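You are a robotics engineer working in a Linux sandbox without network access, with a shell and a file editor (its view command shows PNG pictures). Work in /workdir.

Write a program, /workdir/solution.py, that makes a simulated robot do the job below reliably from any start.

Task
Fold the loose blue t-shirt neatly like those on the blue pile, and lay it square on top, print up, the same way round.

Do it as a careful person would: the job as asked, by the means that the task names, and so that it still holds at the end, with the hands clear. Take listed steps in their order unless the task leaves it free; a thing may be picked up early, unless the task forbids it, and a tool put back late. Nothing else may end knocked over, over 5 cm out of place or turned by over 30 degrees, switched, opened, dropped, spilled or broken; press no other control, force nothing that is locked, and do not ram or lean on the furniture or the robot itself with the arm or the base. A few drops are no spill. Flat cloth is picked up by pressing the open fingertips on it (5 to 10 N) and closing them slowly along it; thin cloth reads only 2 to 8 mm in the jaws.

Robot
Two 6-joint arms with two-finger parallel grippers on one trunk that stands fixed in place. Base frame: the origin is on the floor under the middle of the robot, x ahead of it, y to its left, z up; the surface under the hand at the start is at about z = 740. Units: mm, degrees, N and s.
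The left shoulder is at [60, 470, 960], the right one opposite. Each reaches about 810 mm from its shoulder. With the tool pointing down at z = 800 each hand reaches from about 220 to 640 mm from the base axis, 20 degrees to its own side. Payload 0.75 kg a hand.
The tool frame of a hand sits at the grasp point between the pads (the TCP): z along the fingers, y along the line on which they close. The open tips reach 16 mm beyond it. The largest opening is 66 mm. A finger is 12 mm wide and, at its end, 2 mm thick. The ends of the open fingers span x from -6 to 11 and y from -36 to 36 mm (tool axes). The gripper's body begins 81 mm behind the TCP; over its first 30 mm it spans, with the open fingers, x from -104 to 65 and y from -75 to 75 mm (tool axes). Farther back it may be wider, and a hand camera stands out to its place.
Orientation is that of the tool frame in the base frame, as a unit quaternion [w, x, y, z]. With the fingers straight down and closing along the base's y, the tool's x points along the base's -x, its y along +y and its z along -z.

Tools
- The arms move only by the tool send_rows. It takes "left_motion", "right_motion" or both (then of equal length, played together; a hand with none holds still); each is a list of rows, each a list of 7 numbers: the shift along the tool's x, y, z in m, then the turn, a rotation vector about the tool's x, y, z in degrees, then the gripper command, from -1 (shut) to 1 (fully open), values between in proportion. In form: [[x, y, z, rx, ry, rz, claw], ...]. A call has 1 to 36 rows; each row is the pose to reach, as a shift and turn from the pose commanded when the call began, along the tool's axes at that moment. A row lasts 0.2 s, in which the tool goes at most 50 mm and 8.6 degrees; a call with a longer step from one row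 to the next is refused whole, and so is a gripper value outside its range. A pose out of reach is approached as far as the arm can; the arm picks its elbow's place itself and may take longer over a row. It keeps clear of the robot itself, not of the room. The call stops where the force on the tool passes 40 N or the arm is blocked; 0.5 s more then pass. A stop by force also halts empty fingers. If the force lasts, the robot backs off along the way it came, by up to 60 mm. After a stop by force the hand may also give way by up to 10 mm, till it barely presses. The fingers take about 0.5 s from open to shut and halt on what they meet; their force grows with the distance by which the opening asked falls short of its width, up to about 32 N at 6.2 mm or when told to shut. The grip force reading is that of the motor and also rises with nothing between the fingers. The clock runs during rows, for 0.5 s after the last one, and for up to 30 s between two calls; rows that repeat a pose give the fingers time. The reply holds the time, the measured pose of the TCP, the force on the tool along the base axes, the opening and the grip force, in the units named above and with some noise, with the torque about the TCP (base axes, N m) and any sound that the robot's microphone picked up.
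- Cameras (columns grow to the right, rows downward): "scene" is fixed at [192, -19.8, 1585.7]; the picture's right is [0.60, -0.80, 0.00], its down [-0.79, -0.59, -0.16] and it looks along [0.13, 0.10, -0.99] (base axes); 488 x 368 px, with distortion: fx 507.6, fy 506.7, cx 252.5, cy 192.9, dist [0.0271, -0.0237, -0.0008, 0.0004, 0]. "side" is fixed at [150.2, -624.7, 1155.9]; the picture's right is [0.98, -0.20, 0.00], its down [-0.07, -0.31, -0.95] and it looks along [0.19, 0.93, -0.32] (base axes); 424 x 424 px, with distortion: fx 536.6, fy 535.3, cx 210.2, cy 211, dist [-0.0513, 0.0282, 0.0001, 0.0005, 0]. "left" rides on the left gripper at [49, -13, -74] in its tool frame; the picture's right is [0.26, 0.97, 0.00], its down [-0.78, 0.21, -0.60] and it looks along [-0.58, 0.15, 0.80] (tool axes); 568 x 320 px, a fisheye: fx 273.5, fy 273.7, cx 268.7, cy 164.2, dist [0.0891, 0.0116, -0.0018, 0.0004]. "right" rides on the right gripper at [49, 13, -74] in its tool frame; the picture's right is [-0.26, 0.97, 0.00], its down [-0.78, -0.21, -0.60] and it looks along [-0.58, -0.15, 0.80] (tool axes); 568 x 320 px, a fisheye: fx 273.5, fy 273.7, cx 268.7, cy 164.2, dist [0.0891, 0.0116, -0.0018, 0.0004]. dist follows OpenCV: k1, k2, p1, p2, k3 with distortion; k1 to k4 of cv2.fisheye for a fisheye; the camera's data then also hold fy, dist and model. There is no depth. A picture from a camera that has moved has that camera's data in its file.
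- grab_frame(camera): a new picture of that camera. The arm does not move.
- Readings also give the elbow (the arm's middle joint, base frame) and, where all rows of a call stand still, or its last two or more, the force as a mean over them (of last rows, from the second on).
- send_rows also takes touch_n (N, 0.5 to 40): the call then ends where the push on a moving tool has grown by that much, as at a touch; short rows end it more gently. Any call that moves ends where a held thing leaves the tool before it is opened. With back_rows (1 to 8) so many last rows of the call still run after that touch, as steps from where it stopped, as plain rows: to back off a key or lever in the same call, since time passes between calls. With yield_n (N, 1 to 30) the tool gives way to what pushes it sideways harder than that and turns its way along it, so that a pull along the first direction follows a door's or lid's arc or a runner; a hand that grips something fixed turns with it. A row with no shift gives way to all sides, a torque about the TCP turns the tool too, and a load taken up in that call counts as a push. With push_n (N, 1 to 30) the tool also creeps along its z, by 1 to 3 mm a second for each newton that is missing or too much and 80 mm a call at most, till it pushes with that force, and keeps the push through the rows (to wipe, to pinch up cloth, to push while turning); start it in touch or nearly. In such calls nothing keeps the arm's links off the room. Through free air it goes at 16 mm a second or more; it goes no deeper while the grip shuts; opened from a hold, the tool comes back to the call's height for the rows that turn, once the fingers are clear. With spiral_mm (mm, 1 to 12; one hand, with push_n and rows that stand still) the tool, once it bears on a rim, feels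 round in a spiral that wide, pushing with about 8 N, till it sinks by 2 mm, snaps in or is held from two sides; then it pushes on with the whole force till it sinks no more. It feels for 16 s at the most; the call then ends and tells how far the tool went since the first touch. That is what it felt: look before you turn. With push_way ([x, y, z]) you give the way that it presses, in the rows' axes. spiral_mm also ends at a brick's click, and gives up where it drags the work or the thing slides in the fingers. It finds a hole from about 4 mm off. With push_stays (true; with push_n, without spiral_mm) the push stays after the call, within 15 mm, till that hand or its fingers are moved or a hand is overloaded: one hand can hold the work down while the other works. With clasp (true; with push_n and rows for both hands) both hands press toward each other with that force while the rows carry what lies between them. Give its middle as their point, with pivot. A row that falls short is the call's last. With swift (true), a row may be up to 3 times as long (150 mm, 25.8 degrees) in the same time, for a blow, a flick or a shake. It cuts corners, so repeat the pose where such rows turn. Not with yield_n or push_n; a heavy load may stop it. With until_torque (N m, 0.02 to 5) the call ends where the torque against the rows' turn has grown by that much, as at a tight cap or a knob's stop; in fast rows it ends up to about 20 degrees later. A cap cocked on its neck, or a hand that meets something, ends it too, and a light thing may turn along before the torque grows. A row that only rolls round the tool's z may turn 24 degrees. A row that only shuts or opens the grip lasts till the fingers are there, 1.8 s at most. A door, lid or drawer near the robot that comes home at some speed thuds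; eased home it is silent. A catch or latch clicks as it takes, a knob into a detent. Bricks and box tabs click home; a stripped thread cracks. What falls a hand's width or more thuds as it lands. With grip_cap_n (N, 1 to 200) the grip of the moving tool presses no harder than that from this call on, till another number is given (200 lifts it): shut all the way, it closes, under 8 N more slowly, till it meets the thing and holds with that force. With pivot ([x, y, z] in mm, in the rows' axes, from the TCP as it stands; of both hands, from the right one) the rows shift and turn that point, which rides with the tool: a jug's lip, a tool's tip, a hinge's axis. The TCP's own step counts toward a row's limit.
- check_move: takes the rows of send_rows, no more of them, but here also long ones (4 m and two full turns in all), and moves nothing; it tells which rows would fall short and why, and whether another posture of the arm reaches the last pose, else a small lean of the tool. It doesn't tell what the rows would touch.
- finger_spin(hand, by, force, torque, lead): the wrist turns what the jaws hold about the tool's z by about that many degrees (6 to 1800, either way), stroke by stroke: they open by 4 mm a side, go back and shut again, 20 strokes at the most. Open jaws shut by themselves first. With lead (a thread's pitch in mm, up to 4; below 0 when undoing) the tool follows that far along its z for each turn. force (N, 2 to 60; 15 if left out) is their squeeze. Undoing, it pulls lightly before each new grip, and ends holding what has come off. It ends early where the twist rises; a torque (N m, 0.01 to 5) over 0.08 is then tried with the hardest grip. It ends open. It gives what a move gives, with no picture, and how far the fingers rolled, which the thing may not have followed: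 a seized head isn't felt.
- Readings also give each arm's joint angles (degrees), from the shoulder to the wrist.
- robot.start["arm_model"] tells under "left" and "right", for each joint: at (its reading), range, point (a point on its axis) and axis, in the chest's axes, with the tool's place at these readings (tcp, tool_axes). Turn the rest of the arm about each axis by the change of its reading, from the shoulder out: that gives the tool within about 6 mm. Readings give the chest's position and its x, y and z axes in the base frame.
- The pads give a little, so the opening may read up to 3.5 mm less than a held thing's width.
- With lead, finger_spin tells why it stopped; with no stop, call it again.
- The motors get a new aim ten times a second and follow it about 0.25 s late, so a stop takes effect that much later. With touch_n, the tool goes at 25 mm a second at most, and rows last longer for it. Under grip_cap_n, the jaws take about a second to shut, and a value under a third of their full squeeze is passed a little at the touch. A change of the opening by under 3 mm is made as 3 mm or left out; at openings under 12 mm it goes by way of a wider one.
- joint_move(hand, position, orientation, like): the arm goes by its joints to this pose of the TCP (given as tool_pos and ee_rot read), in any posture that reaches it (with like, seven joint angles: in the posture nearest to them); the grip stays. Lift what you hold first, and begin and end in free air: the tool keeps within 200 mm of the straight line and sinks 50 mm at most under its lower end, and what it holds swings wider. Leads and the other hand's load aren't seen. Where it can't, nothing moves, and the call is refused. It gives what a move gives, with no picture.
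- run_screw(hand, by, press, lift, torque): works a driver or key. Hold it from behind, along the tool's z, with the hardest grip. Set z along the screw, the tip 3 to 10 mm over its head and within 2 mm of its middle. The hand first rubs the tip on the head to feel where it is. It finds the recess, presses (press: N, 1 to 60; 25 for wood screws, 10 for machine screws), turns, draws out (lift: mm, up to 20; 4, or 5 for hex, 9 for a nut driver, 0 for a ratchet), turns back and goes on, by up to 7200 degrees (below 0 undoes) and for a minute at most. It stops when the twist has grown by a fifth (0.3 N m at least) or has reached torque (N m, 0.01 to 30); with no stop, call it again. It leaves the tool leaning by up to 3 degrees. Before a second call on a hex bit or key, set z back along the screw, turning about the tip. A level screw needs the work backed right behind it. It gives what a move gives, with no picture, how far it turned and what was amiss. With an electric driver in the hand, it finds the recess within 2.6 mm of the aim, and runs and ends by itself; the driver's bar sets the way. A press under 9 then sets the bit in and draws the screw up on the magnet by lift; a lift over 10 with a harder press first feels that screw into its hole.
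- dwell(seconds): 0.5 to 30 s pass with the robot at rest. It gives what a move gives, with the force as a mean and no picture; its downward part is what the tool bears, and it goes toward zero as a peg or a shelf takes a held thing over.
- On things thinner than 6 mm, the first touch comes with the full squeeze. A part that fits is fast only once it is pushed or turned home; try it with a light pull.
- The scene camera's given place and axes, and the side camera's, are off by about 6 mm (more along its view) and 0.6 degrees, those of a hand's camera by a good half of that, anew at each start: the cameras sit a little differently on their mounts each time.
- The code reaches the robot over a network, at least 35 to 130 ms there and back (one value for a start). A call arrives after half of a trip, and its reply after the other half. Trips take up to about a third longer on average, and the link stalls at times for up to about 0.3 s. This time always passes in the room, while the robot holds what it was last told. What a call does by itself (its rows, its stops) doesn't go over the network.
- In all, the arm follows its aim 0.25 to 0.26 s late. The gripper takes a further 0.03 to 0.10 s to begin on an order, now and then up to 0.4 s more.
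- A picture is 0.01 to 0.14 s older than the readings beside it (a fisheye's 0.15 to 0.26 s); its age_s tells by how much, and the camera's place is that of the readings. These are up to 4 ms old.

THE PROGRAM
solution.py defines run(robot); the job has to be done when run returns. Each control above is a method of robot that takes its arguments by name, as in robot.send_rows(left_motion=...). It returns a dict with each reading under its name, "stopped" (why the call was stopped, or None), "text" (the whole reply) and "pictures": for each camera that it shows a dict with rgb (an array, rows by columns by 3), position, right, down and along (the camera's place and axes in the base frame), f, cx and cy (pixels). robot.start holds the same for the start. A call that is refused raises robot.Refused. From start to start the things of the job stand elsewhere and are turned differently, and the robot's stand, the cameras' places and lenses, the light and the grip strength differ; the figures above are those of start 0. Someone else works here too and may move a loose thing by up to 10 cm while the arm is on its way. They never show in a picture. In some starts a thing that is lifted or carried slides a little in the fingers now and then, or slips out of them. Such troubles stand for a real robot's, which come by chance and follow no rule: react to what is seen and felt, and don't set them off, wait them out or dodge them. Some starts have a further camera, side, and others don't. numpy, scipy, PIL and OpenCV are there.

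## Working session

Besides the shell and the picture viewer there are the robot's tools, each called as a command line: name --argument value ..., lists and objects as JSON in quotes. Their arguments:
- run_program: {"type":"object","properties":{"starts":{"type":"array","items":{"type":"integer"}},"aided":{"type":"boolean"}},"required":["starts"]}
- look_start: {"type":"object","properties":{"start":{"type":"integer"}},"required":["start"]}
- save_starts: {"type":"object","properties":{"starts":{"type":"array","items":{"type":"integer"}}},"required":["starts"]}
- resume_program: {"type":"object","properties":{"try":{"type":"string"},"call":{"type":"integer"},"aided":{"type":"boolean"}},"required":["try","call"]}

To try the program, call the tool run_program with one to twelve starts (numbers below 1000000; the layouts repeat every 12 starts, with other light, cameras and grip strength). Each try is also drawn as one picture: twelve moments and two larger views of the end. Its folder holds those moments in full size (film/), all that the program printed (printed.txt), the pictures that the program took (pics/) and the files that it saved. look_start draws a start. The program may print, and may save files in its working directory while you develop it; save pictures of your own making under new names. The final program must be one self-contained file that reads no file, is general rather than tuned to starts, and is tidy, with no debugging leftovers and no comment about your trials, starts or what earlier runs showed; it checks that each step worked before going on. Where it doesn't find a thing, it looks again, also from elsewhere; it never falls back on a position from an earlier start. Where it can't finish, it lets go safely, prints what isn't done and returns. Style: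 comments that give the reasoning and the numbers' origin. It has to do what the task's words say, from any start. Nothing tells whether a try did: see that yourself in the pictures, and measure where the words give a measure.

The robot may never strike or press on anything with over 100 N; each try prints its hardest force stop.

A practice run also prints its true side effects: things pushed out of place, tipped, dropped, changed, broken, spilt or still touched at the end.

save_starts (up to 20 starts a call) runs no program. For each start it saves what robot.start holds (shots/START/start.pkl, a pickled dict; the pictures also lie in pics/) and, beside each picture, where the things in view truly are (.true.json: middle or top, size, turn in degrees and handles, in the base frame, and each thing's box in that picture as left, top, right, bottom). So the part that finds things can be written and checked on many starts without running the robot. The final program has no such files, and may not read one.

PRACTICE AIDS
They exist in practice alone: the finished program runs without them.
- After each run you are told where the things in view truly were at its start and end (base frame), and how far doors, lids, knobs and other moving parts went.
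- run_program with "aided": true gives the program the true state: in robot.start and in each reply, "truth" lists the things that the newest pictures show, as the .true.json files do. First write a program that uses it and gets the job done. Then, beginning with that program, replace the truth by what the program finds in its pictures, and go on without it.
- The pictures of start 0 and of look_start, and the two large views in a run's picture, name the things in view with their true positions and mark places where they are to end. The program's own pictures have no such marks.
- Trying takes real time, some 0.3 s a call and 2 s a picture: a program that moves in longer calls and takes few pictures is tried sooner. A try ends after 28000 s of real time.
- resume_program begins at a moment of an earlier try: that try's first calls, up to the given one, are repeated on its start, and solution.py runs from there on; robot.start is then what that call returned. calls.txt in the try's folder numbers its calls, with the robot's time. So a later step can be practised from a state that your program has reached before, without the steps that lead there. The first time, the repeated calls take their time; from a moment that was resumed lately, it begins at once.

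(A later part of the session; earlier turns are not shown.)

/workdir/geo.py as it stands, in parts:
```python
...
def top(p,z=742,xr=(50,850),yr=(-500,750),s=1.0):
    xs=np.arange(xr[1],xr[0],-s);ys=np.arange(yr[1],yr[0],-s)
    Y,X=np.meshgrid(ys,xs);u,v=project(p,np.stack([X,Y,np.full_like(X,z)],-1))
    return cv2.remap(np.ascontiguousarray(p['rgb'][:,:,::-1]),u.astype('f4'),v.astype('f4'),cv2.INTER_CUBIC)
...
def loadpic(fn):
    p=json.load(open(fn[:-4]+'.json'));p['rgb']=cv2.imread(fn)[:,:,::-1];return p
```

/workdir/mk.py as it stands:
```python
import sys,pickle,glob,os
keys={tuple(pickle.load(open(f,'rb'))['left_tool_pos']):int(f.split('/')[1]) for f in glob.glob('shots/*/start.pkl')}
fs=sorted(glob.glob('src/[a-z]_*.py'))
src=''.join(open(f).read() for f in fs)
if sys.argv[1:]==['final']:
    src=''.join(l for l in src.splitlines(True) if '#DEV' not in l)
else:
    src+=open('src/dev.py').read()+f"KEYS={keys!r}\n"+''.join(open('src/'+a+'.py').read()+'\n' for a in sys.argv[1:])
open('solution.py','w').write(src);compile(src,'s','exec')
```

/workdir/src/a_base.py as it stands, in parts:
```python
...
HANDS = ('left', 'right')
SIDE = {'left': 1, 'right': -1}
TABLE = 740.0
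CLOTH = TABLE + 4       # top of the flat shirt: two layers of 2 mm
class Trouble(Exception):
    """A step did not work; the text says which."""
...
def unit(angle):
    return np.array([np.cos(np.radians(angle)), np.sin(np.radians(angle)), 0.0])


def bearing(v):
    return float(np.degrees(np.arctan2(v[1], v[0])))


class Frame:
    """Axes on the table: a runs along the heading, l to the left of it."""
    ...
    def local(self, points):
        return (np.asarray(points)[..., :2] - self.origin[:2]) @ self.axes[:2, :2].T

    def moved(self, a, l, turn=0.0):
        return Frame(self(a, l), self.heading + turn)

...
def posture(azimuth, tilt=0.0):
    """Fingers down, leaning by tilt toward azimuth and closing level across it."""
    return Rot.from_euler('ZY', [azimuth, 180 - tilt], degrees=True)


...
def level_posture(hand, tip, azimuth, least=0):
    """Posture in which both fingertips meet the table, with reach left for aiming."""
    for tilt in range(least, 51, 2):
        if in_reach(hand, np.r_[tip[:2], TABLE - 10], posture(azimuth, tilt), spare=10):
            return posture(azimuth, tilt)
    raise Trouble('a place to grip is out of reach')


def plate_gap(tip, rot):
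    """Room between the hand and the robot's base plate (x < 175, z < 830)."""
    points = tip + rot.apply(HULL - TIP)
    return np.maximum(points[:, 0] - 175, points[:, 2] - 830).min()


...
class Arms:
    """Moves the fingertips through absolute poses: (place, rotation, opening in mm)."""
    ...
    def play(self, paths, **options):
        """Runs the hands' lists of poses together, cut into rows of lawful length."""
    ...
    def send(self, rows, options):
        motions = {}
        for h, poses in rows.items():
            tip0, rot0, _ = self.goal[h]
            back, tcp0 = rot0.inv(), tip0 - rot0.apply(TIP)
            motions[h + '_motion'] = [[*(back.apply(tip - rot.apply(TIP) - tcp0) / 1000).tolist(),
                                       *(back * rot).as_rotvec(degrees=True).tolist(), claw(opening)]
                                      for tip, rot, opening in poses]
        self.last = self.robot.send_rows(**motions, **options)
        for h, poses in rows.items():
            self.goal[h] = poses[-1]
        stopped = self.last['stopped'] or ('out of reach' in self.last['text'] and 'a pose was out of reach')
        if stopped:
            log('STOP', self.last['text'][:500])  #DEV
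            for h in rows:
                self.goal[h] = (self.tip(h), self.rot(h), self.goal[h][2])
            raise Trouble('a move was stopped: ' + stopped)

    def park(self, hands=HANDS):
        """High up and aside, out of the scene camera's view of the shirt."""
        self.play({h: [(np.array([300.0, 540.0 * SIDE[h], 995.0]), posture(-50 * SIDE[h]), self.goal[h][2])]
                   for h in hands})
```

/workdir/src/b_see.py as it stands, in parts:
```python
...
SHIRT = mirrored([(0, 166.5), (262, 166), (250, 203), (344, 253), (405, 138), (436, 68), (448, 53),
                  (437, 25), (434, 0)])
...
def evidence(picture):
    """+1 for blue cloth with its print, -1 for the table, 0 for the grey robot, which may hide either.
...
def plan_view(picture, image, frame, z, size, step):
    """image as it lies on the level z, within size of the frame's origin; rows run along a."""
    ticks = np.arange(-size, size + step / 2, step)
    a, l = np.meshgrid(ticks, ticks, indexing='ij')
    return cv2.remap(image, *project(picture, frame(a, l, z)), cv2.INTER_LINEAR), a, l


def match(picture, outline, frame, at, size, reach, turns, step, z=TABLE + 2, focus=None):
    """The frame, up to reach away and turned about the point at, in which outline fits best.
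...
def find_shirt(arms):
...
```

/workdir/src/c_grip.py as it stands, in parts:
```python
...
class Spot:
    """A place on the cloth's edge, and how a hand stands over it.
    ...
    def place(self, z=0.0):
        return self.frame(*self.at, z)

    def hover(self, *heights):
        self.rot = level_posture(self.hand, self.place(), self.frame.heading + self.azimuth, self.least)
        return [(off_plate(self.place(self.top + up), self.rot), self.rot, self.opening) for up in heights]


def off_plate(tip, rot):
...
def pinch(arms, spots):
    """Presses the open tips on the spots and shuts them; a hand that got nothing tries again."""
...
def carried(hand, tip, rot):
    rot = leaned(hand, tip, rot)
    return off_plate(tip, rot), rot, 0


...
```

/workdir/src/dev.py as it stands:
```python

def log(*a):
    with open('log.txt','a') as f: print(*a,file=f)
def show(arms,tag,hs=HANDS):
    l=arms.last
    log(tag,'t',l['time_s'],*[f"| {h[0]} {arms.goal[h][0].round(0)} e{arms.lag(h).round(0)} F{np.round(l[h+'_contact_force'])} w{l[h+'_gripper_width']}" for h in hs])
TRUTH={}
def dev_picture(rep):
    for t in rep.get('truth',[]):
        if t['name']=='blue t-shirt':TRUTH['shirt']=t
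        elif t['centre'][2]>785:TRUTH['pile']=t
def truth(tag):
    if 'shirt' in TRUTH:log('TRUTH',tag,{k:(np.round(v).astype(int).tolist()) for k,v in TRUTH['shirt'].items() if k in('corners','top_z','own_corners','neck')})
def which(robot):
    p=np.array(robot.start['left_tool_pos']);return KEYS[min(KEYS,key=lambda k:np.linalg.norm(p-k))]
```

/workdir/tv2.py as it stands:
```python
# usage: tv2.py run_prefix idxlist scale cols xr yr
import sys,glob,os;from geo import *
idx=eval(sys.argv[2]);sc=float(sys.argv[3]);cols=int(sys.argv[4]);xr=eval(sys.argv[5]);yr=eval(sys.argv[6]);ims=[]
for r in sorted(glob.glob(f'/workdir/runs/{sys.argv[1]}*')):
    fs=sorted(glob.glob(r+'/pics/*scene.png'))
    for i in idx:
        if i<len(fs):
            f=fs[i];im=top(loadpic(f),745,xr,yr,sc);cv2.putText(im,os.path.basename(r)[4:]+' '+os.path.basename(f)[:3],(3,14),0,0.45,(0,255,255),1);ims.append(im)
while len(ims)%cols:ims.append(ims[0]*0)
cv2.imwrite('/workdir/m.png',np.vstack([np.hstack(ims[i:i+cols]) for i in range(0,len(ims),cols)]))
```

View /workdir/m.png

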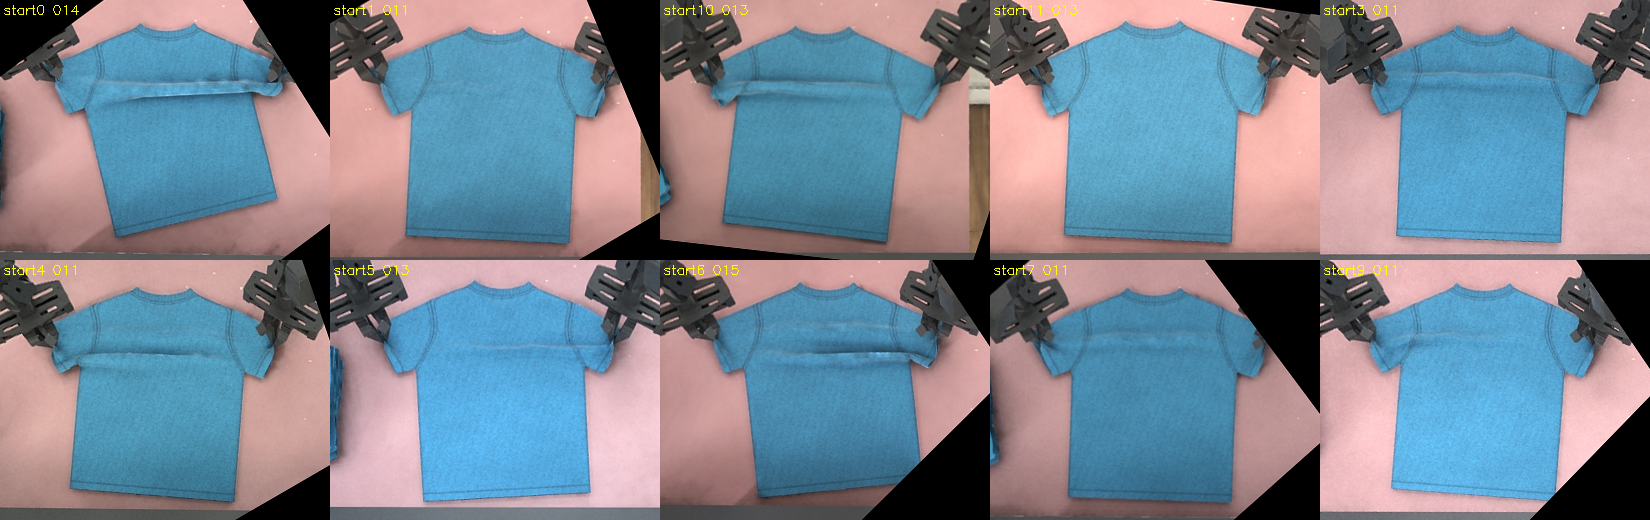

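```bash
cd /workdir; python - <<'E'
s=open('src/b_see.py').read()
s+='''
def silhouette(arms, frame, at):
    """Points round the piece of cloth that lies at the given place, from the scene camera."""
    picture = arms.picture('scene')
    middle = frame.moved(*at)
    # Folded edges are round and stand out most about 8 mm over the table.
    seen, _, _ = plan_view(picture, evidence(picture), middle, TABLE + 8, 380, 1)
    pieces, _ = ndimage.label(seen > 0)
    near = pieces[330:430, 330:430]
    if not near.any():
        raise Trouble('the shirt is not where it was laid')
    piece = (pieces == np.bincount(near[near > 0]).argmax()).astype('u1')
    rim = max(cv2.findContours(piece, cv2.RETR_EXTERNAL, cv2.CHAIN_APPROX_NONE)[0], key=len)[:, 0] - 380.0
    return middle(rim[:, 1], rim[:, 0])[:, :2]


def side_at(rim, side, a, span=25):
    """How far the rim (in a frame's axes) lies to that side of the axis, round a."""
    near = rim[(abs(rim[:, 0] - a) < span) & (side * rim[:, 1] > 0)]
    if len(near) < span:
        raise Trouble('an edge of the shirt is missing')
    return float(np.median(side * near[:, 1]))

'''
open('src/b_see.py','w').write(s)
s=open('src/c_grip.py').read()
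s=s.replace('''        self.rot = level_posture(self.hand, self.place(), self.frame.heading + self.azimuth, self.least)
''','''        self.rot = level_posture(self.hand, self.place(), self.frame.heading + self.azimuth, self.least)
        if self.rot is None:
            raise Trouble('a place to grip is out of reach')
''')
s+='''
def tilt_of(rot):
    return np.degrees(np.arccos(np.clip(-rot.apply([0, 0, 1])[2], -1, 1)))


def easiest(choices):
    """Of (cost, spot) pairs the spot that needs least tilt on top of its cost and clears the base plate."""
    rated = []
    for cost, s in choices:
        rot = level_posture(s.hand, s.place(), s.frame.heading + s.azimuth)
        # 14 mm at the plate leave room for the aim's correction.
        if rot is not None and plate_gap(s.place(TABLE - 5), rot) >= 14:
            rated.append((cost + 0.5 * tilt_of(rot), s))
    if not rated:
        raise Trouble('a place to grip is out of reach')
    best = min(rated, key=lambda pair: pair[0])[1]
    log('spot', best.hand, best.edge, best.azimuth, round(min(r[0] for r in rated)))  #DEV
    return best

'''
open('src/c_grip.py','w').write(s)
s=open('src/a_base.py').read()
s=s.replace('''    raise Trouble('a place to grip is out of reach')
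''','''    return None
''').replace("self.last['text'][:500]","stopped")
open('src/a_base.py','w').write(s)
E
cat > src/d_fold.py <<'E'

# ----------------------------------------------------------------- folding

HALF_WIDTH = 93     # the shirts on the pile are 189 mm wide and 229 mm long


def hand_on(side):
    return 'left' if side > 0 else 'right'


def cuff_spot(frame, side):
    """Across the middle of the cuff: one finger 11 mm off the cloth, the other 33 mm on it."""
    edge = np.array([315, 238 * side])
    return easiest([(0.7 * turn, Spot(hand_on(side), SHIRT, frame, edge, edge - 11 * unit(118 * side)[:2],
                                      (28 - turn) * side)) for turn in range(0, 41, 4)])


def seam_spot(frame, side):
    """Across the side seam, as near the hem as the base plate allows; for the hand from the other side."""
    return easiest([(0.5 * a + 0.5 * turn, Spot(hand_on(-side), SHIRT, frame, (a, 166.5 * side), (a, 157 * side), turn * side))
                    for a in range(35, 120, 5) for turn in range(0, 46, 5)])


def brush_off(arms, ways, level, opening=36, length=45):
    """Lets go of an edge that has been turned over.

    What lay in the jaws has been curled right round and would fall back on itself, so the open
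    fingers go on low over it and brush it flat.
    """
    paths = {}
    for h, way in ways.items():
        tip, rot, _ = arms.goal[h]
        low = tip + [0, 0, level[h] - arms.tip(h)[2]]
        steps = [tip, low] + [low + way * length * part + [0, 0, up] for part, up in
                              ((0.33, 0), (0.67, 0), (1, 2), (1.2, 20), (1.2, 50), (0.9, 90))]
        paths[h] = [carried(h, step, rot)[:2] + (opening,) for step in steps]
    arms.play(paths)


def fold_side(arms, frame, side, widths, x_goal):
    """Turns one side with its sleeve over the back, leaving these half widths at hem and shoulder."""
    spots = [seam_spot(frame, side), cuff_spot(frame, side)]
    pinch(arms, spots)

    # The shirt is pulled (pushed cloth would buckle) to where the cuff's hand reaches across it.
    goal = Frame((x_goal, side * 5), 0)
    held = np.mean([s.at for s in spots], axis=0)
    sideways = max(side * (goal(*held) - frame(*held))[1], 15)
    shift = np.array([np.clip((goal(*held) - frame(*held))[0], -0.5 * sideways, sideways), side * sideways, 0])
    paths = {s.hand: [] for s in spots}
    for s in spots:
        own = s.frame.origin - frame.origin
        for u in np.linspace(0, 1, 4 + int(sideways / 15 + abs(frame.heading) / 4)):
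            now = Frame(frame(*held) + shift * u + own, frame.heading * (1 - u)).moved(*-held)
            paths[s.hand].append(carried(s.hand, now(*s.at, CLOTH + 15), posture(now.heading + s.azimuth)))
    arms.play(paths)
    show(arms, 'drag')  #DEV

    # The cloth leaves the jaws where the inner finger stood. A fold takes up twice its depth,
    # and 14 mm more go into its round edge.
    paths = {}
    for s, width, inner in zip(spots, widths, (135, 211)):
        start, travel = arms.goal[s.hand][0], 2 * (inner - width) - 14
        paths[s.hand] = [carried(s.hand,
                                 start + [0, -side * travel * (1 - np.cos(u * np.pi)) / 2,
                                          0.32 * travel * np.sin(u * np.pi) + 3 * u],
                                 posture(s.azimuth * (1 - 2 * u)))      # the edge is mirrored as it goes over
                         for u in np.linspace(0, 1, 17)[1:]]
    arms.play(paths)
    show(arms, 'end')  #DEV
    brush_off(arms, {s.hand: unit(-90 * side) for s in spots}, {spots[0].hand: CLOTH + 12, spots[1].hand: CLOTH + 11})
    arms.park()
    return Frame(frame(*held) + shift, 0).moved(*-held).moved(0, 20 * side)


def fold_sides(arms):
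    frame = find_shirt(arms)
    # The hand that crosses over to the hem reaches the side that lies nearer the middle.
    side = -1 if frame(60, 0)[1] > 0 else 1
    frame = fold_side(arms, frame, side, (HALF_WIDTH, HALF_WIDTH), 225)

    outline = SHIRT.copy()
    folded = side * outline[:, 1] > HALF_WIDTH
    outline[folded] = [(424 if a > 100 else 0, side * HALF_WIDTH) for a, _ in outline[folded]]
    frame, fit = match(arms.picture('scene'), outline, frame, (225, -40 * side), 290, 60, range(-12, 13), 2)
    if fit < 0.85:
        raise Trouble('the first side did not stay folded')
    rim = frame.local(silhouette(arms, frame, (225, 0)))
    first = np.array([side_at(rim, side, a) + side_at(rim, -side, 150) - 166.5 for a in (60, 330)])
    log('first', frame.origin[:2].round(), frame.heading, round(fit, 2), first.round())  #DEV
    truth('first')  #DEV
    widths = np.clip(2 * HALF_WIDTH - first, HALF_WIDTH - 8, HALF_WIDTH + 6)
    return fold_side(arms, frame, -side, widths, 218)


def find_strip(arms, frame):
    """The frame of the shirt with both sides folded (origin at the middle of the hem), and its rim."""
    points = silhouette(arms, frame, (225, 0))
    for _ in range(2):
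        rim = frame.local(points)
        near, far = [(side_at(rim, 1, a) - side_at(rim, -1, a)) / 2 for a in (70, 360)]
        frame = frame.moved(70, near, bearing((290, far - near))).moved(-70, 0)
        rim = frame.local(points)
        frame = frame.moved(np.median(rim[(abs(rim[:, 1]) < 60) & (rim[:, 0] < 200), 0]), 0)
    rim = frame.local(points)
    log('strip', frame.origin[:2].round(), round(frame.heading, 1), 'len', rim[:, 0].max().round(),  #DEV
        'w', [round(side_at(rim, 1, a) + side_at(rim, -1, a)) for a in (35, 120, 220, 300, 380)])  #DEV
    truth('second')  #DEV
    return frame, rim


def fold_in_half(arms, frame, rim):
    """Lays the collar end over the hem, by both shoulder corners, which brings the print up."""
    spots = []
    for side in (1, -1):
        diagonal = unit(45 * side)[:2]
        corner = rim[np.argmax(rim @ diagonal)]
        spots.append(Spot(hand_on(side), rim, frame, corner, corner - 14 * diagonal, -45 * side, opening=40, z=TABLE + 7))
    log('corners', [s.edge.round() for s in spots])  #DEV
    pinch(arms, spots)
    length = rim[:, 0].max()
    paths = {}
    for s in spots:
        side, paths[s.hand] = SIDE[s.hand], []
        land = length - s.at[0] - 10
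        for u in np.linspace(0, 1, 25)[1:]:
            own = (s.frame.origin - frame.origin) * (1 - u)
            a = land + (s.at[0] - land) * (1 + np.cos(u * np.pi)) / 2
            tip = frame(a, s.at[1] - side * 8 * min(1, 5 * u), CLOTH + 12 + 0.32 * (s.at[0] - land) * np.sin(u * np.pi) + 14 * u) + own
            k = np.clip((u - 0.1) / 0.7, 0, 1)
            tilt = tilt_of(s.rot) * (1 - k) + 32 * k + 8 * np.sin(k * np.pi)
            paths[s.hand].append(carried(s.hand, tip, posture(frame.heading - side * (45 + 90 * k), tilt)))
    arms.play({h: path[:20] for h, path in paths.items()})
    show(arms, 'pre')  #DEV
    [arms.picture(c) for c in ('scene', 'left', 'right')]  #DEV
    arms.play({h: path[20:] for h, path in paths.items()})
    show(arms, 'land')  #DEV
    [arms.picture(c) for c in ('scene', 'left', 'right')]  #DEV
    brush_off(arms, {h: unit(frame.heading + 135 * SIDE[h]) for h in HANDS}, {h: CLOTH + 20 for h in HANDS}, 30, 25)
    arms.park()

E
cat > src/x2.py <<'E'
def run(robot):
    arms=Arms(robot)
    try:
        arms.park();F,rim=find_strip(arms,fold_sides(arms))
        fold_in_half(arms,F,rim);arms.picture('scene');truth('half')
    except Trouble as e:
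        log('TROUBLE',e);print(e)
E
python mk.py x2
```

```text
(no output)
```

run_program --starts '[0,1,2,3,5,6,8,11]' --aided true

```text
start 0: the program ran to its end; ended at 69 s after 48 calls; force stops 0; side effects: none; picture: runs/018_start0/film.png
truly, at the start (base frame, mm): blue t-shirt middle [457.0, -1.0, 742.0], its own corners (two of the hem, then the upper outer ends) [[304.0, -242.0, 742.0], [180.0, 67.0, 742.0], [469.0, 276.0, 743.0], [657.0, -192.0, 743.0]], the middle of its top edge [645.0, 75.0, 742.0], 100% lying open; folded blue t-shirt middle [363.0, 419.0, 792.0], turned -88.0 degrees; folded blue t-shirt middle [376.0, 420.0, 771.0], turned -87.0 degrees; folded blue t-shirt middle [369.0, 423.0, 750.0], turned -90.0 degrees
truly, at the end (base frame, mm): blue t-shirt middle [314.0, -5.0, 754.0], its own corners (two of the hem, then the upper outer ends) [[264.0, -150.0, 742.0], [202.0, 67.0, 758.0], [312.0, -69.0, 774.0], [346.0, -41.0, 754.0]], the middle of its top edge [205.0, -25.0, 745.0], 30% lying open; folded blue t-shirt middle [363.0, 419.0, 792.0], turned -88.0 degrees; folded blue t-shirt middle [376.0, 420.0, 771.0], turned -87.0 degrees; folded blue t-shirt middle [369.0, 423.0, 750.0], turned -90.0 degrees

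start 1: the program ran to its end; ended at 49 s after 31 calls; force stops 0; side effects: print tee is still touched; picture: runs/018_start1/film.png
truly, at the start (base frame, mm): blue t-shirt middle [432.0, 64.0, 742.0], its own corners (two of the hem, then the upper outer ends) [[191.0, -89.0, 742.0], [211.0, 244.0, 742.0], [562.0, 309.0, 743.0], [532.0, -195.0, 743.0]], the middle of its top edge [635.0, 52.0, 742.0], 100% lying open
truly, at the end (base frame, mm): blue t-shirt middle [446.0, 5.0, 748.0], its own corners (two of the hem, then the upper outer ends) [[221.0, 2.0, 756.0], [282.0, 120.0, 742.0], [574.0, -18.0, 775.0], [569.0, 44.0, 747.0]], the middle of its top edge [643.0, -5.0, 742.0], 52% lying open
a place to grip is out of reach

start 2: the program ran to its end; ended at 7 s after 5 calls; force stops 0; side effects: none; picture: runs/018_start2/film.png
truly, at the start (base frame, mm): blue t-shirt middle [458.0, 93.0, 742.0], its own corners (two of the hem, then the upper outer ends) [[243.0, -95.0, 742.0], [212.0, 237.0, 742.0], [549.0, 355.0, 743.0], [596.0, -148.0, 743.0]], the middle of its top edge [660.0, 112.0, 742.0], 100% lying open
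truly, at the end (base frame, mm): blue t-shirt middle [458.0, 93.0, 742.0], its own corners (two of the hem, then the upper outer ends) [[243.0, -95.0, 742.0], [212.0, 237.0, 742.0], [549.0, 355.0, 743.0], [596.0, -148.0, 743.0]], the middle of its top edge [660.0, 112.0, 742.0], 100% lying open
a place to grip is out of reach

start 3: the program ran to its end; ended at 77 s after 45 calls; force stops 0; side effects: none; picture: runs/018_start3/film.png
truly, at the start (base frame, mm): blue t-shirt middle [438.0, 28.0, 742.0], its own corners (two of the hem, then the upper outer ends) [[197.0, -123.0, 742.0], [218.0, 209.0, 742.0], [569.0, 273.0, 743.0], [537.0, -231.0, 743.0]], the middle of its top edge [641.0, 16.0, 742.0], 100% lying open; folded blue t-shirt middle [375.0, 505.0, 792.0], turned -114.0 degrees
truly, at the end (base frame, mm): blue t-shirt middle [315.0, 7.0, 755.0], its own corners (two of the hem, then the upper outer ends) [[229.0, -40.0, 752.0], [256.0, 119.0, 754.0], [319.0, 61.0, 758.0], [329.0, -11.0, 746.0]], the middle of its top edge [206.0, -1.0, 752.0], 29% lying open; folded blue t-shirt middle [375.0, 505.0, 792.0], turned -114.0 degrees; folded blue t-shirt middle [382.0, 501.0, 771.0], turned -113.0 degrees; folded blue t-shirt middle [378.0, 510.0, 750.0], turned -116.0 degrees

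start 5: the program ran to its end; ended at 65 s after 43 calls; force stops 0; side effects: none; picture: runs/018_start5/film.png
truly, at the start (base frame, mm): blue t-shirt middle [446.0, -66.0, 742.0], its own corners (two of the hem, then the upper outer ends) [[228.0, -250.0, 742.0], [202.0, 82.0, 742.0], [541.0, 194.0, 743.0], [580.0, -308.0, 743.0]], the middle of its top edge [648.0, -50.0, 742.0], 100% lying open; folded blue t-shirt middle [395.0, 393.0, 792.0], turned -90.0 degrees
truly, at the end (base frame, mm): blue t-shirt middle [313.0, -26.0, 755.0], its own corners (two of the hem, then the upper outer ends) [[290.0, -148.0, 744.0], [218.0, 5.0, 750.0], [287.0, -19.0, 745.0], [372.0, -68.0, 767.0]], the middle of its top edge [207.0, -57.0, 748.0], 29% lying open; folded blue t-shirt middle [395.0, 393.0, 792.0], turned -90.0 degrees; folded blue t-shirt middle [407.0, 392.0, 771.0], turned -89.0 degrees; folded blue t-shirt middle [399.0, 396.0, 750.0], turned -92.0 degrees

start 6: the program ran to its end; ended at 33 s after 22 calls; force stops 0; side effects: none; picture: runs/018_start6/film.png
truly, at the start (base frame, mm): blue t-shirt middle [444.0, -66.0, 742.0], its own corners (two of the hem, then the upper outer ends) [[216.0, -238.0, 742.0], [209.0, 95.0, 742.0], [553.0, 189.0, 743.0], [565.0, -316.0, 743.0]], the middle of its top edge [647.0, -61.0, 742.0], 100% lying open; folded blue t-shirt middle [398.0, 495.0, 792.0], turned -70.0 degrees; folded blue t-shirt middle [409.0, 496.0, 771.0], turned -69.0 degrees; folded blue t-shirt middle [402.0, 501.0, 750.0], turned -72.0 degrees
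truly, at the end (base frame, mm): blue t-shirt middle [427.0, -33.0, 744.0], its own corners (two of the hem, then the upper outer ends) [[191.0, -158.0, 742.0], [208.0, 55.0, 765.0], [543.0, -48.0, 760.0], [536.0, -254.0, 741.0]], the middle of its top edge [627.0, -14.0, 742.0], 79% lying open
a move was stopped: a pose was out of reach

start 8: the program ran to its end; ended at 78 s after 50 calls; force stops 0; side effects: none; picture: runs/018_start8/film.png
truly, at the start (base frame, mm): blue t-shirt middle [428.0, -39.0, 742.0], its own corners (two of the hem, then the upper outer ends) [[205.0, -217.0, 742.0], [188.0, 115.0, 742.0], [530.0, 219.0, 743.0], [556.0, -285.0, 743.0]], the middle of its top edge [631.0, -28.0, 742.0], 100% lying open; folded blue t-shirt middle [408.0, 385.0, 792.0], turned -69.0 degrees; folded blue t-shirt middle [419.0, 384.0, 771.0], turned -67.0 degrees; folded blue t-shirt middle [412.0, 388.0, 750.0], turned -70.0 degrees
truly, at the end (base frame, mm): blue t-shirt middle [313.0, -29.0, 755.0], its own corners (two of the hem, then the upper outer ends) [[267.0, -188.0, 742.0], [272.0, 85.0, 747.0], [295.0, -65.0, 747.0], [340.0, -94.0, 761.0]], the middle of its top edge [197.0, -26.0, 748.0], 31% lying open; folded blue t-shirt middle [408.0, 385.0, 792.0], turned -69.0 degrees; folded blue t-shirt middle [419.0, 384.0, 771.0], turned -67.0 degrees; folded blue t-shirt middle [412.0, 388.0, 750.0], turned -70.0 degrees

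start 11: the program ran to its end; ended at 68 s after 47 calls; force stops 0; side effects: none; picture: runs/018_start11/film.png
truly, at the start (base frame, mm): blue t-shirt middle [437.0, 20.0, 742.0], its own corners (two of the hem, then the upper outer ends) [[199.0, -137.0, 742.0], [213.0, 196.0, 742.0], [563.0, 267.0, 743.0], [541.0, -237.0, 743.0]], the middle of its top edge [640.0, 11.0, 742.0], 100% lying open; folded blue t-shirt middle [344.0, 496.0, 792.0], turned -64.0 degrees; folded blue t-shirt middle [354.0, 495.0, 771.0], turned -63.0 degrees; folded blue t-shirt middle [346.0, 497.0, 750.0], turned -66.0 degrees
truly, at the end (base frame, mm): blue t-shirt middle [301.0, -2.0, 756.0], its own corners (two of the hem, then the upper outer ends) [[258.0, -119.0, 745.0], [226.0, 112.0, 743.0], [331.0, 41.0, 755.0], [273.0, 2.0, 752.0]], the middle of its top edge [192.0, -8.0, 744.0], 29% lying open; folded blue t-shirt middle [346.0, 497.0, 750.0], turned -66.0 degrees
```

```bash
cd /workdir; python tv2.py 018 "[2,4,7]" 2 9 "(170,690)" "(-220,220)"; grep -v -E "^(down|drag|end|pre|land|TRUTH)" runs/018_start{0,1,2,6}/log.txt | cut -c10-170
```

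```text
start0/log.txt:shirt [250. -94.] 21.5 0.98
start0/log.txt:spot right [ 75.  166.5] 5 42
start0/log.txt:spot left [315. 238.] 28 0
start0/log.txt:aim right [-3. 12.] 2 1.0 lag [3. 3. 4.]
start0/log.txt:aim left [-16.   2.] 6 0.99 lag [ 3. -2.  8.]
start0/log.txt:aim left [-1.  3.] 6 0.99 lag [-1.  1. -7.]
start0/log.txt:shut t 11.9 | r [256.  86. 731.] e[ 9.  4. 11.] F[ -4. -13.   9.] w3.0 | l [447. 240. 729.] e[ 7. -7. 12.] F[ 5. -2. 15.] w3.8
start0/log.txt:first [217.  -3.] 7.0 0.95 [70. 71.]
start0/log.txt:spot left [  60.  -166.5] -45 70
start0/log.txt:spot right [ 315. -238.] -28 0
start0/log.txt:aim left [6. 8.] -2 0.97 lag [ 0.  2. -1.]
start0/log.txt:aim right [-11.  22.] -2 1.0 lag [1. 2. 6.]
start0/log.txt:aim right [-3.  4.] -2 0.99 lag [-3.  5. -1.]
start0/log.txt:shut t 35.2 | l [ 301. -143.  735.] e[ 9. -5. 18.] F[-1.  4. 11.] w2.2 | r [ 549. -170.  728.] e[ 3. 11. 14.] F[ 2.  2. 11.] w3.8
start0/log.txt:strip [209. -26.] 3.7 len 440.0 w [213, 171, 178, 172, 169]
start0/log.txt:corners [array([432.,  70.]), array([408., -88.])]
start0/log.txt:aim left [-22.   4.] 0 0.99 lag [-3.  1. -1.]
start0/log.txt:aim right [-8. 15.] 6 0.97 lag [-1.  1. -1.]
start0/log.txt:aim left [ 5. -2.] -2 0.96 lag [-1.  0.  1.]
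start0/log.txt:aim right [-0.  2.] 8 0.97 lag [-2.  2.  0.]
start0/log.txt:shut t 56.6 | l [608.  64. 735.] e[  1. -10.  16.] F[-8.  5. 11.] w3.2 | r [603. -65. 735.] e[ 0. 10. 13.] F[-6. -3.  8.] w3.2
start1/log.txt:shirt [192.  77.] -3.5 0.98
start1/log.txt:spot left [  90.  -166.5] -5 53
start1/log.txt:spot right [ 315. -238.] -28 0
start1/log.txt:aim left [ -4. -10.] -4 0.99 lag [ 1. -2.  3.]
start1/log.txt:aim right [7. 1.] -6 0.99 lag [0. 4. 5.]
start1/log.txt:shut t 11.5 | l [268. -92. 732.] e[ 6. -4. 12.] F[ 0. -2. 10.] w2.9 | r [ 503. -175.  729.] e[ 3.  9. 13.] F[-2.  0. 10.] w2.5
start1/log.txt:first [217. -42.] 8.0 0.9 [47. 68.]
start1/log.txt:spot right [ 90.  166.5] 25 70
start1/log.txt:spot left [315. 238.] 28 0
start1/log.txt:aim right [2. 9.] -4 1.0 lag [-1.  0.  4.]
start1/log.txt:aim left [11. -6.] 0 0.99 lag [-0. -2.  5.]
start1/log.txt:shut t 32.5 | r [286. 133. 735.] e[ 3.  5. 10.] F[ -4. -15.   8.] w2.9 | l [511. 226. 731.] e[ 2. -6. 10.] F[-2.  2. 10.] w2.5
start1/log.txt:strip [210.  18.] -3.1 len 433.0 w [171, 155, 171, 182, 191]
start1/log.txt:corners [array([404.,  93.]), array([412., -95.])]
start1/log.txt:aim left [ 21. -12.] -4 0.98 lag [-4.  0. -0.]
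start1/log.txt:aim right [21.  5.] -2 0.99 lag [-4. -0.  0.]
start1/log.txt:aim left [14. -4.] -8 0.97 lag [-2. -2.  1.]
start1/log.txt:aim right [5. 1.] 0 0.98 lag [-4.  2. -4.]
start1/log.txt:TROUBLE a place to grip is out of reach
start2/log.txt:shirt [234.  81.] 5.0 0.99
start2/log.txt:spot left [  35.  -166.5] 0 24
start2/log.txt:spot right [ 315. -238.] -24 17
start2/log.txt:aim left [ -7. -18.] -6 1.0 lag [-0. -0.  3.]
start2/log.txt:aim right [-1. -9.] -2 0.99 lag [-2.  1.  0.]
start2/log.txt:TROUBLE a place to grip is out of reach
start6/log.txt:shirt [232. -73.] 1.5 0.99
start6/log.txt:spot right [ 40.  166.5] 15 31
start6/log.txt:spot left [315. 238.] 28 0
start6/log.txt:aim right [-7.  6.] -2 1.0 lag [2. 3. 4.]
start6/log.txt:aim left [-21.   0.] 6 0.98 lag [ 1. -2.  7.]
start6/log.txt:aim left [-2. -0.] 6 0.99 lag [ -3.   1. -11.]
start6/log.txt:shut t 12.8 | r [258.  86. 728.] e[ 9.  4. 13.] F[ 3. 10. 12.] w2.3 | l [524. 163. 730.] e[ 5. -5. 13.] F[-8.  5. 10.] w2.9
start6/log.txt:first [218.  11.] -4.0 0.99 [93. 89.]
start6/log.txt:spot left [  85.  -166.5] -40 78
start6/log.txt:spot right [ 315. -238.] -28 0
start6/log.txt:aim left [ -1. -16.] 4 1.0 lag [ 0.  5. -2.]
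start6/log.txt:aim right [-13.   5.] -2 0.99 lag [2. 2. 7.]
start6/log.txt:aim left [2. 1.] 4 1.0 lag [4. 1. 2.]
start6/log.txt:STOP a pose was out of reach
start6/log.txt:TROUBLE a move was stopped: a pose was out of reach
```

View /workdir/m.png

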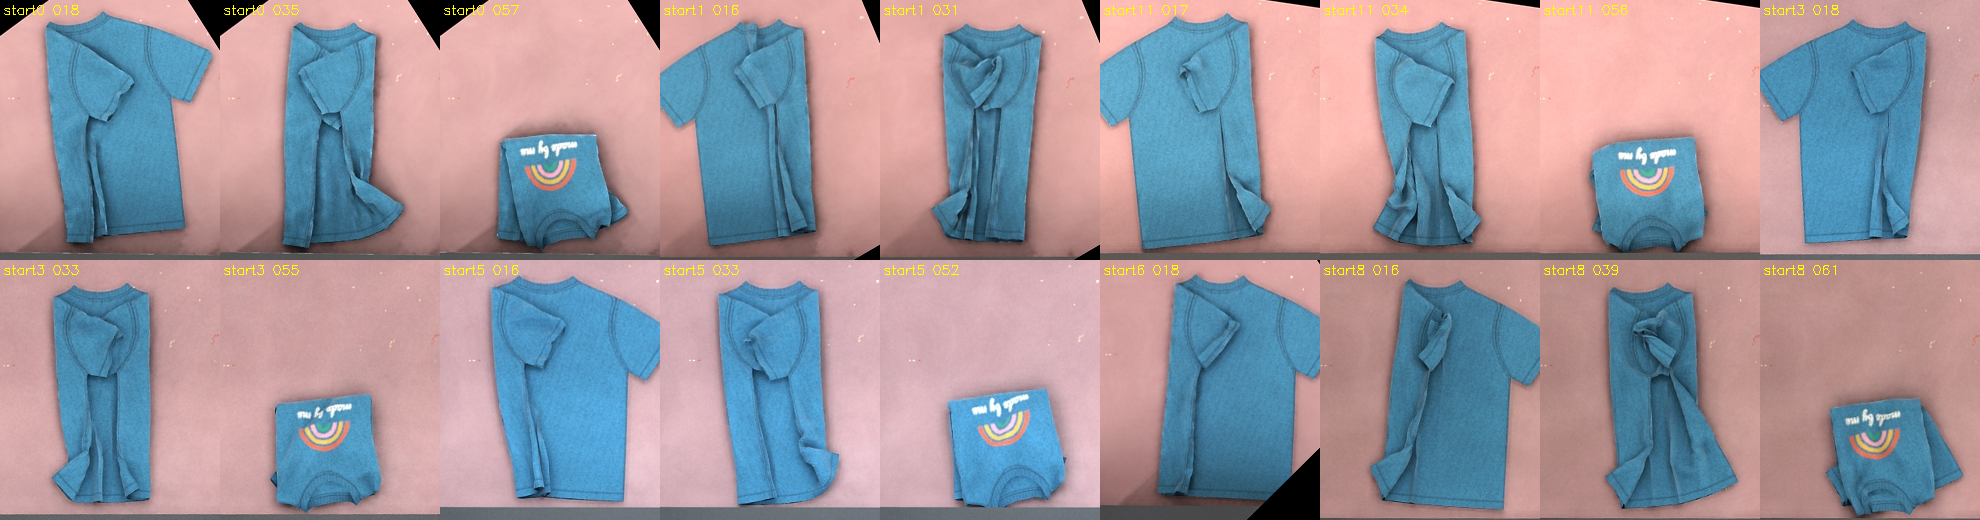

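```bash
cd /workdir; ls runs/018_start1/film runs/018_start0/film | tr '\n' ' '; grep -E "^(drag|end|down)" runs/018_start1/log.txt; python - <<'E'
import cv2,glob,numpy as np
fs=sorted(glob.glob('runs/018_start1/film/*'))[2:6]+sorted(glob.glob('runs/018_start0/film/*'))[2:6]
ims=[cv2.resize(cv2.imread(f),(480,360)) for f in fs]
cv2.imwrite('m.png',np.vstack([np.hstack(ims[:4]),np.hstack(ims[4:])]))
E
```

```text
runs/018_start0/film: 00_0s.png 01_8s.png 02_15s.png 03_26s.png 04_26s.png 05_38s.png 06_44s.png 07_53s.png 08_61s.png 09_63s.png 10_69s.png 11_69s.png  runs/018_start1/film: 00_0s.png 01_3s.png 02_9s.png 03_14s.png 04_20s.png 05_24s.png 06_24s.png 07_30s.png 08_35s.png 09_41s.png 10_44s.png 11_49s.png down t 9.3 | l [268. -92. 732.] e[ 2. -1. 11.] F[-6. 14. 12.] w43.9 | r [ 503. -175.  729.] e[ 1.  5. 13.] F[-10.  -6.  13.] w43.6
drag t 14.1 | l [ 311. -172.  759.] e[ 0. -1.  0.] F[ 2. -7.  1.] w2.9 | r [ 552. -233.  759.] e[-3.  3.  0.] F[-13.  -6.   2.] w2.5
end t 17.9 | l [ 311. -102.  762.] e[ 1. -1.  2.] F[-9. 21.  2.] w2.9 | r [552. -11. 762.] e[2. 2. 7.] F[2. 2. 4.] w2.5
down t 30.6 | r [286. 133. 735.] e[-1.  2.  9.] F[ -6. -19.  12.] w43.9 | l [511. 226. 731.] e[-0. -4. 10.] F[-7.  4. 11.] w43.6
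drag t 34.7 | l [539. 228. 759.] e[-3. -2.  1.] F[-14.   7.   1.] w2.2 | r [300. 171. 759.] e[ 2. -1.  0.] F[ -7. -17.   4.] w2.9
end t 38.5 | l [539.  18. 762.] e[ 1. -2.  4.] F[ 2. -3.  4.] w2.2 | r [300. 113. 762.] e[ 1.  0. -1.] F[4. 6. 2.] w2.5
```

View /workdir/m.png

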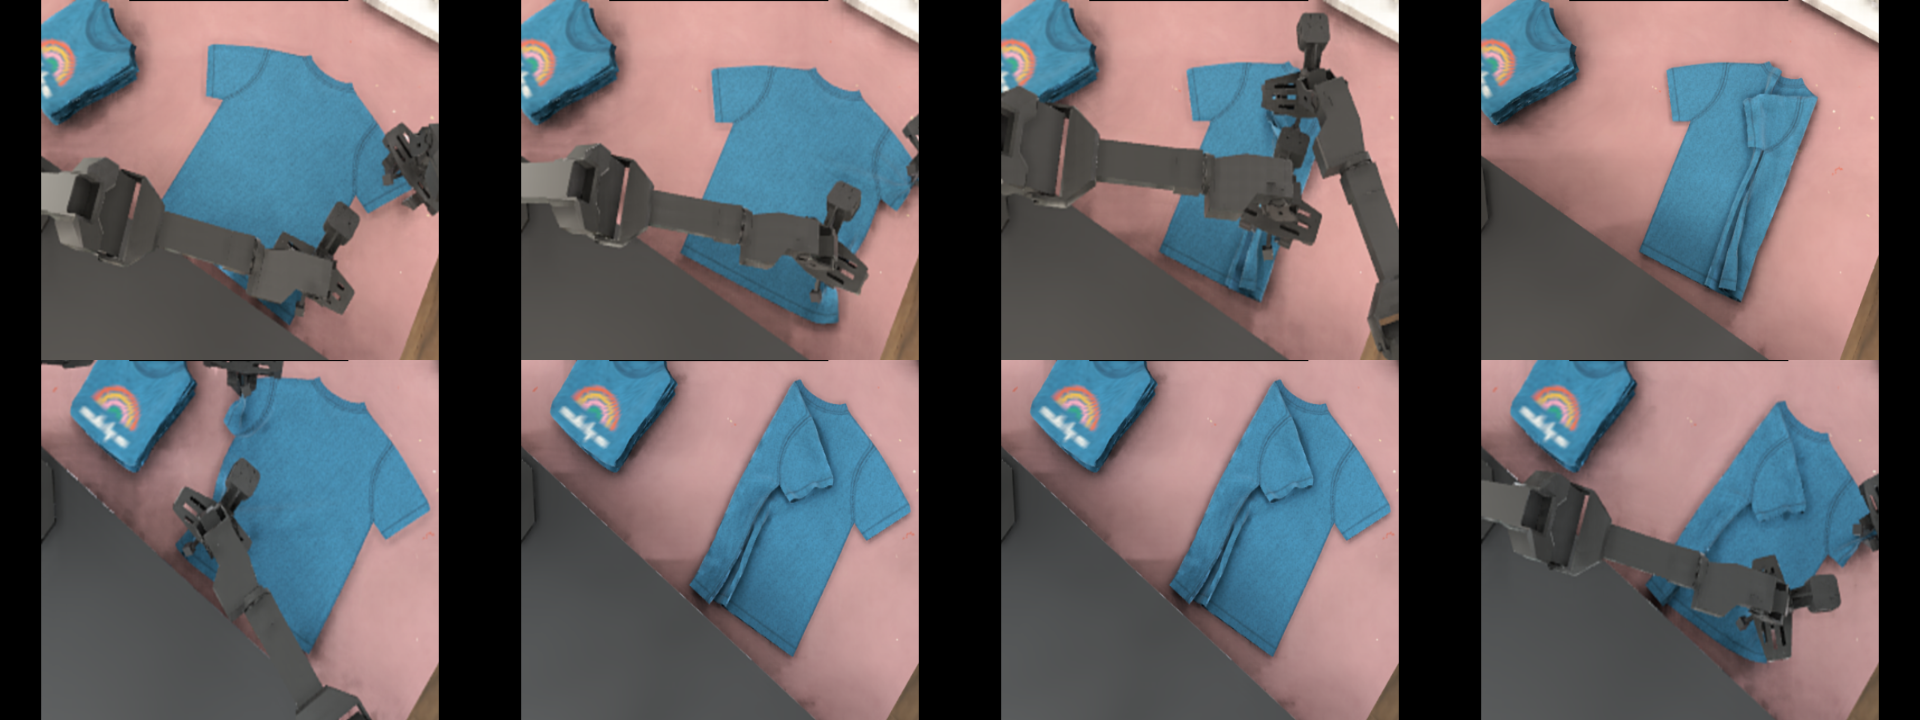

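```bash
cd /workdir; python tv2.py 017 "[3,5]" 2.3 10 "(170,690)" "(-200,230)"; grep -h "^end" runs/017_start{11,5,1,7}/log.txt
```

```text
end t 16.4 | r [550. -14. 760.] e[2. 1. 5.] F[-0. -1.  2.] w3.6
end t 26.2 | l [542.   7. 760.] e[ 1. -1.  6.] F[ 2. -2.  4.] w3.2
end t 17.1 | r [543. -16. 760.] e[3. 0. 5.] F[1. 1. 3.] w2.2
end t 26.9 | l [548.  16. 760.] e[ 1. -1.  1.] F[ 7. -5.  2.] w2.7
end t 16.2 | r [545. -10. 760.] e[1. 2. 4.] F[3. 3. 2.] w2.5
end t 26.1 | l [545.  11. 760.] e[ 0.  3. -6.] F[ 8. -6.  0.] w3.2
end t 15.7 | r [541. -14. 760.] e[4. 0. 6.] F[1. 1. 4.] w3.3
end t 25.5 | l [540.  16. 760.] e[3. 1. 6.] F[ 2. -1.  3.] w1.9
```

View /workdir/m.png

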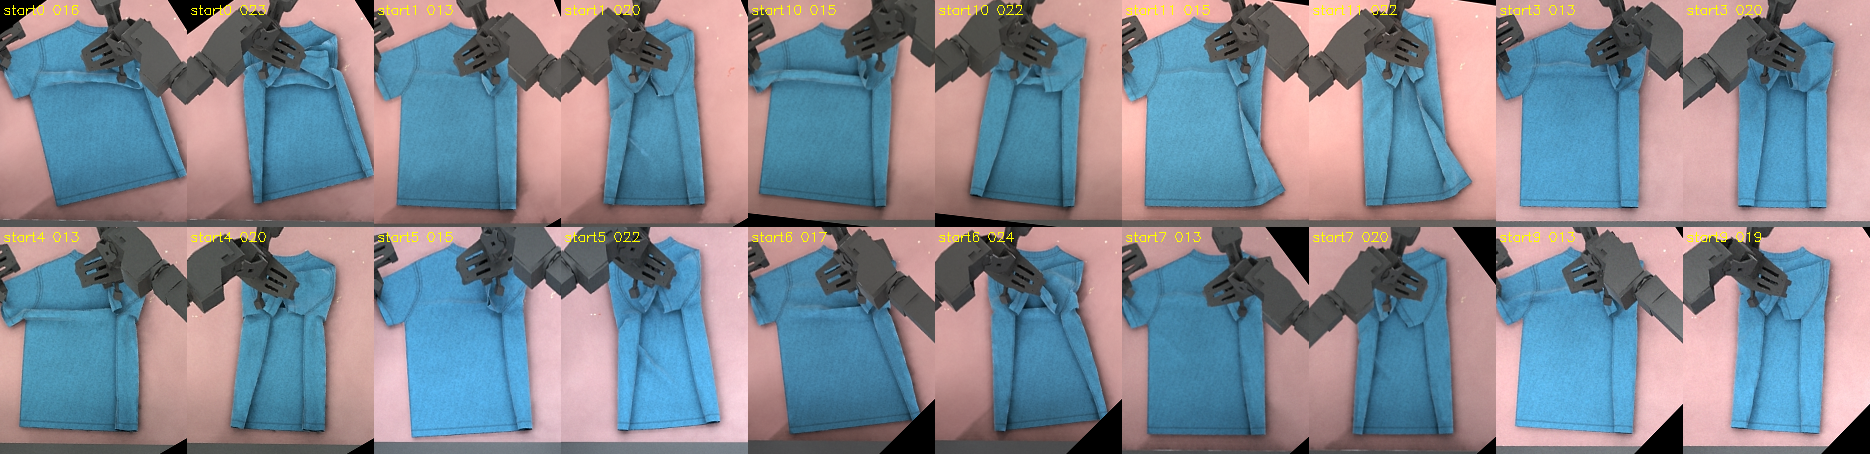

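```bash
cd /workdir; ls runs/018_start5/pics/*.png | tail -8 | xargs -n1 basename | tr '\n' ' '; python - <<'E'
from geo import *;import glob
rows=[]
for r in ('018_start5','018_start3','018_start11'):
    fs=sorted(glob.glob(f'runs/{r}/pics/*.png'))[-7:]
    a=[top(loadpic(fs[i]),755,(170,490),(-190,170),1) for i in (0,3,6)]
    rows.append(np.hstack(a+[cv2.resize(cv2.imread(fs[1]),(568,320))]))
cv2.imwrite('m.png',np.vstack(rows))
E
grep -h -E "^(strip|corners|pre|land|TRUTH half)" runs/018_start{5,3,11}/log.txt
```

```text
036_right.png 042_scene.png 043_left.png 044_right.png 046_scene.png 047_left.png 048_right.png 052_scene.png strip [206. -39.] 6.5 len 445.0 w [191, 187, 193, 197, 200]
corners [array([428.,  94.]), array([ 415., -100.])]
pre t 57.2 | l [239.  41. 832.] e[ 3. -3.  6.] F[ 1. -2.  3.] w2.5 | r [ 268. -114.  828.] e[-0. -0. -3.] F[ 7.  6. -2.] w2.7
land t 58.8 | l [214.  38. 770.] e[ 3. -4.  7.] F[ 1. -1.  4.] w2.5 | r [ 245. -118.  770.] e[2. 3. 4.] F[2. 1. 4.] w2.7
TRUTH half {'corners': [[237, -138, 760], [419, -106, 764], [395, 82, 763], [208, 73, 750]], 'top_z': 781, 'own_corners': [[290, -148, 744], [218, 5, 750], [287, -19, 745], [372, -68, 767]], 'neck': [207, -57, 748]}
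strip [206.   9.] 1.3 len 433.0 w [184, 168, 183, 187, 190]
corners [array([410.,  94.]), array([413., -93.])]
pre t 69.3 | l [253.  87. 828.] e[ 3. -0.  7.] F[ 1. -2.  3.] w4.0 | r [256. -63. 829.] e[ 1. -1.  0.] F[ 5.  4. -0.] w2.0
land t 71.0 | l [227.  85. 770.] e[ 5. -1.  5.] F[ 2. -1.  3.] w4.0 | r [228. -66. 770.] e[ 3. -1.  7.] F[2. 2. 5.] w2.0
TRUTH half {'corners': [[231, -96, 755], [411, -81, 761], [403, 105, 748], [205, 102, 761]], 'top_z': 780, 'own_corners': [[229, -40, 752], [256, 119, 754], [319, 61, 758], [329, -11, 746]], 'neck': [206, -1, 752]}
strip [200.   3.] 2.4 len 441.0 w [193, 157, 171, 177, 179]
corners [array([417.,  87.]), array([424., -87.])]
pre t 60.1 | l [242.  72. 829.] e[ 1. -3.  6.] F[ 1. -2.  3.] w3.2 | r [245. -63. 831.] e[3. 3. 5.] F[2. 2. 4.] w3.2
land t 61.7 | l [221.  73. 770.] e[ 3. -5.  7.] F[ 1. -2.  4.] w3.2 | r [220. -66. 770.] e[3. 3. 6.] F[1. 2. 3.] w3.2
TRUTH half {'corners': [[208, -103, 769], [401, -90, 758], [374, 104, 761], [194, 78, 748]], 'top_z': 780, 'own_corners': [[258, -119, 745], [226, 112, 743], [331, 41, 755], [273, 2, 752]], 'neck': [192, -8, 744]}
```

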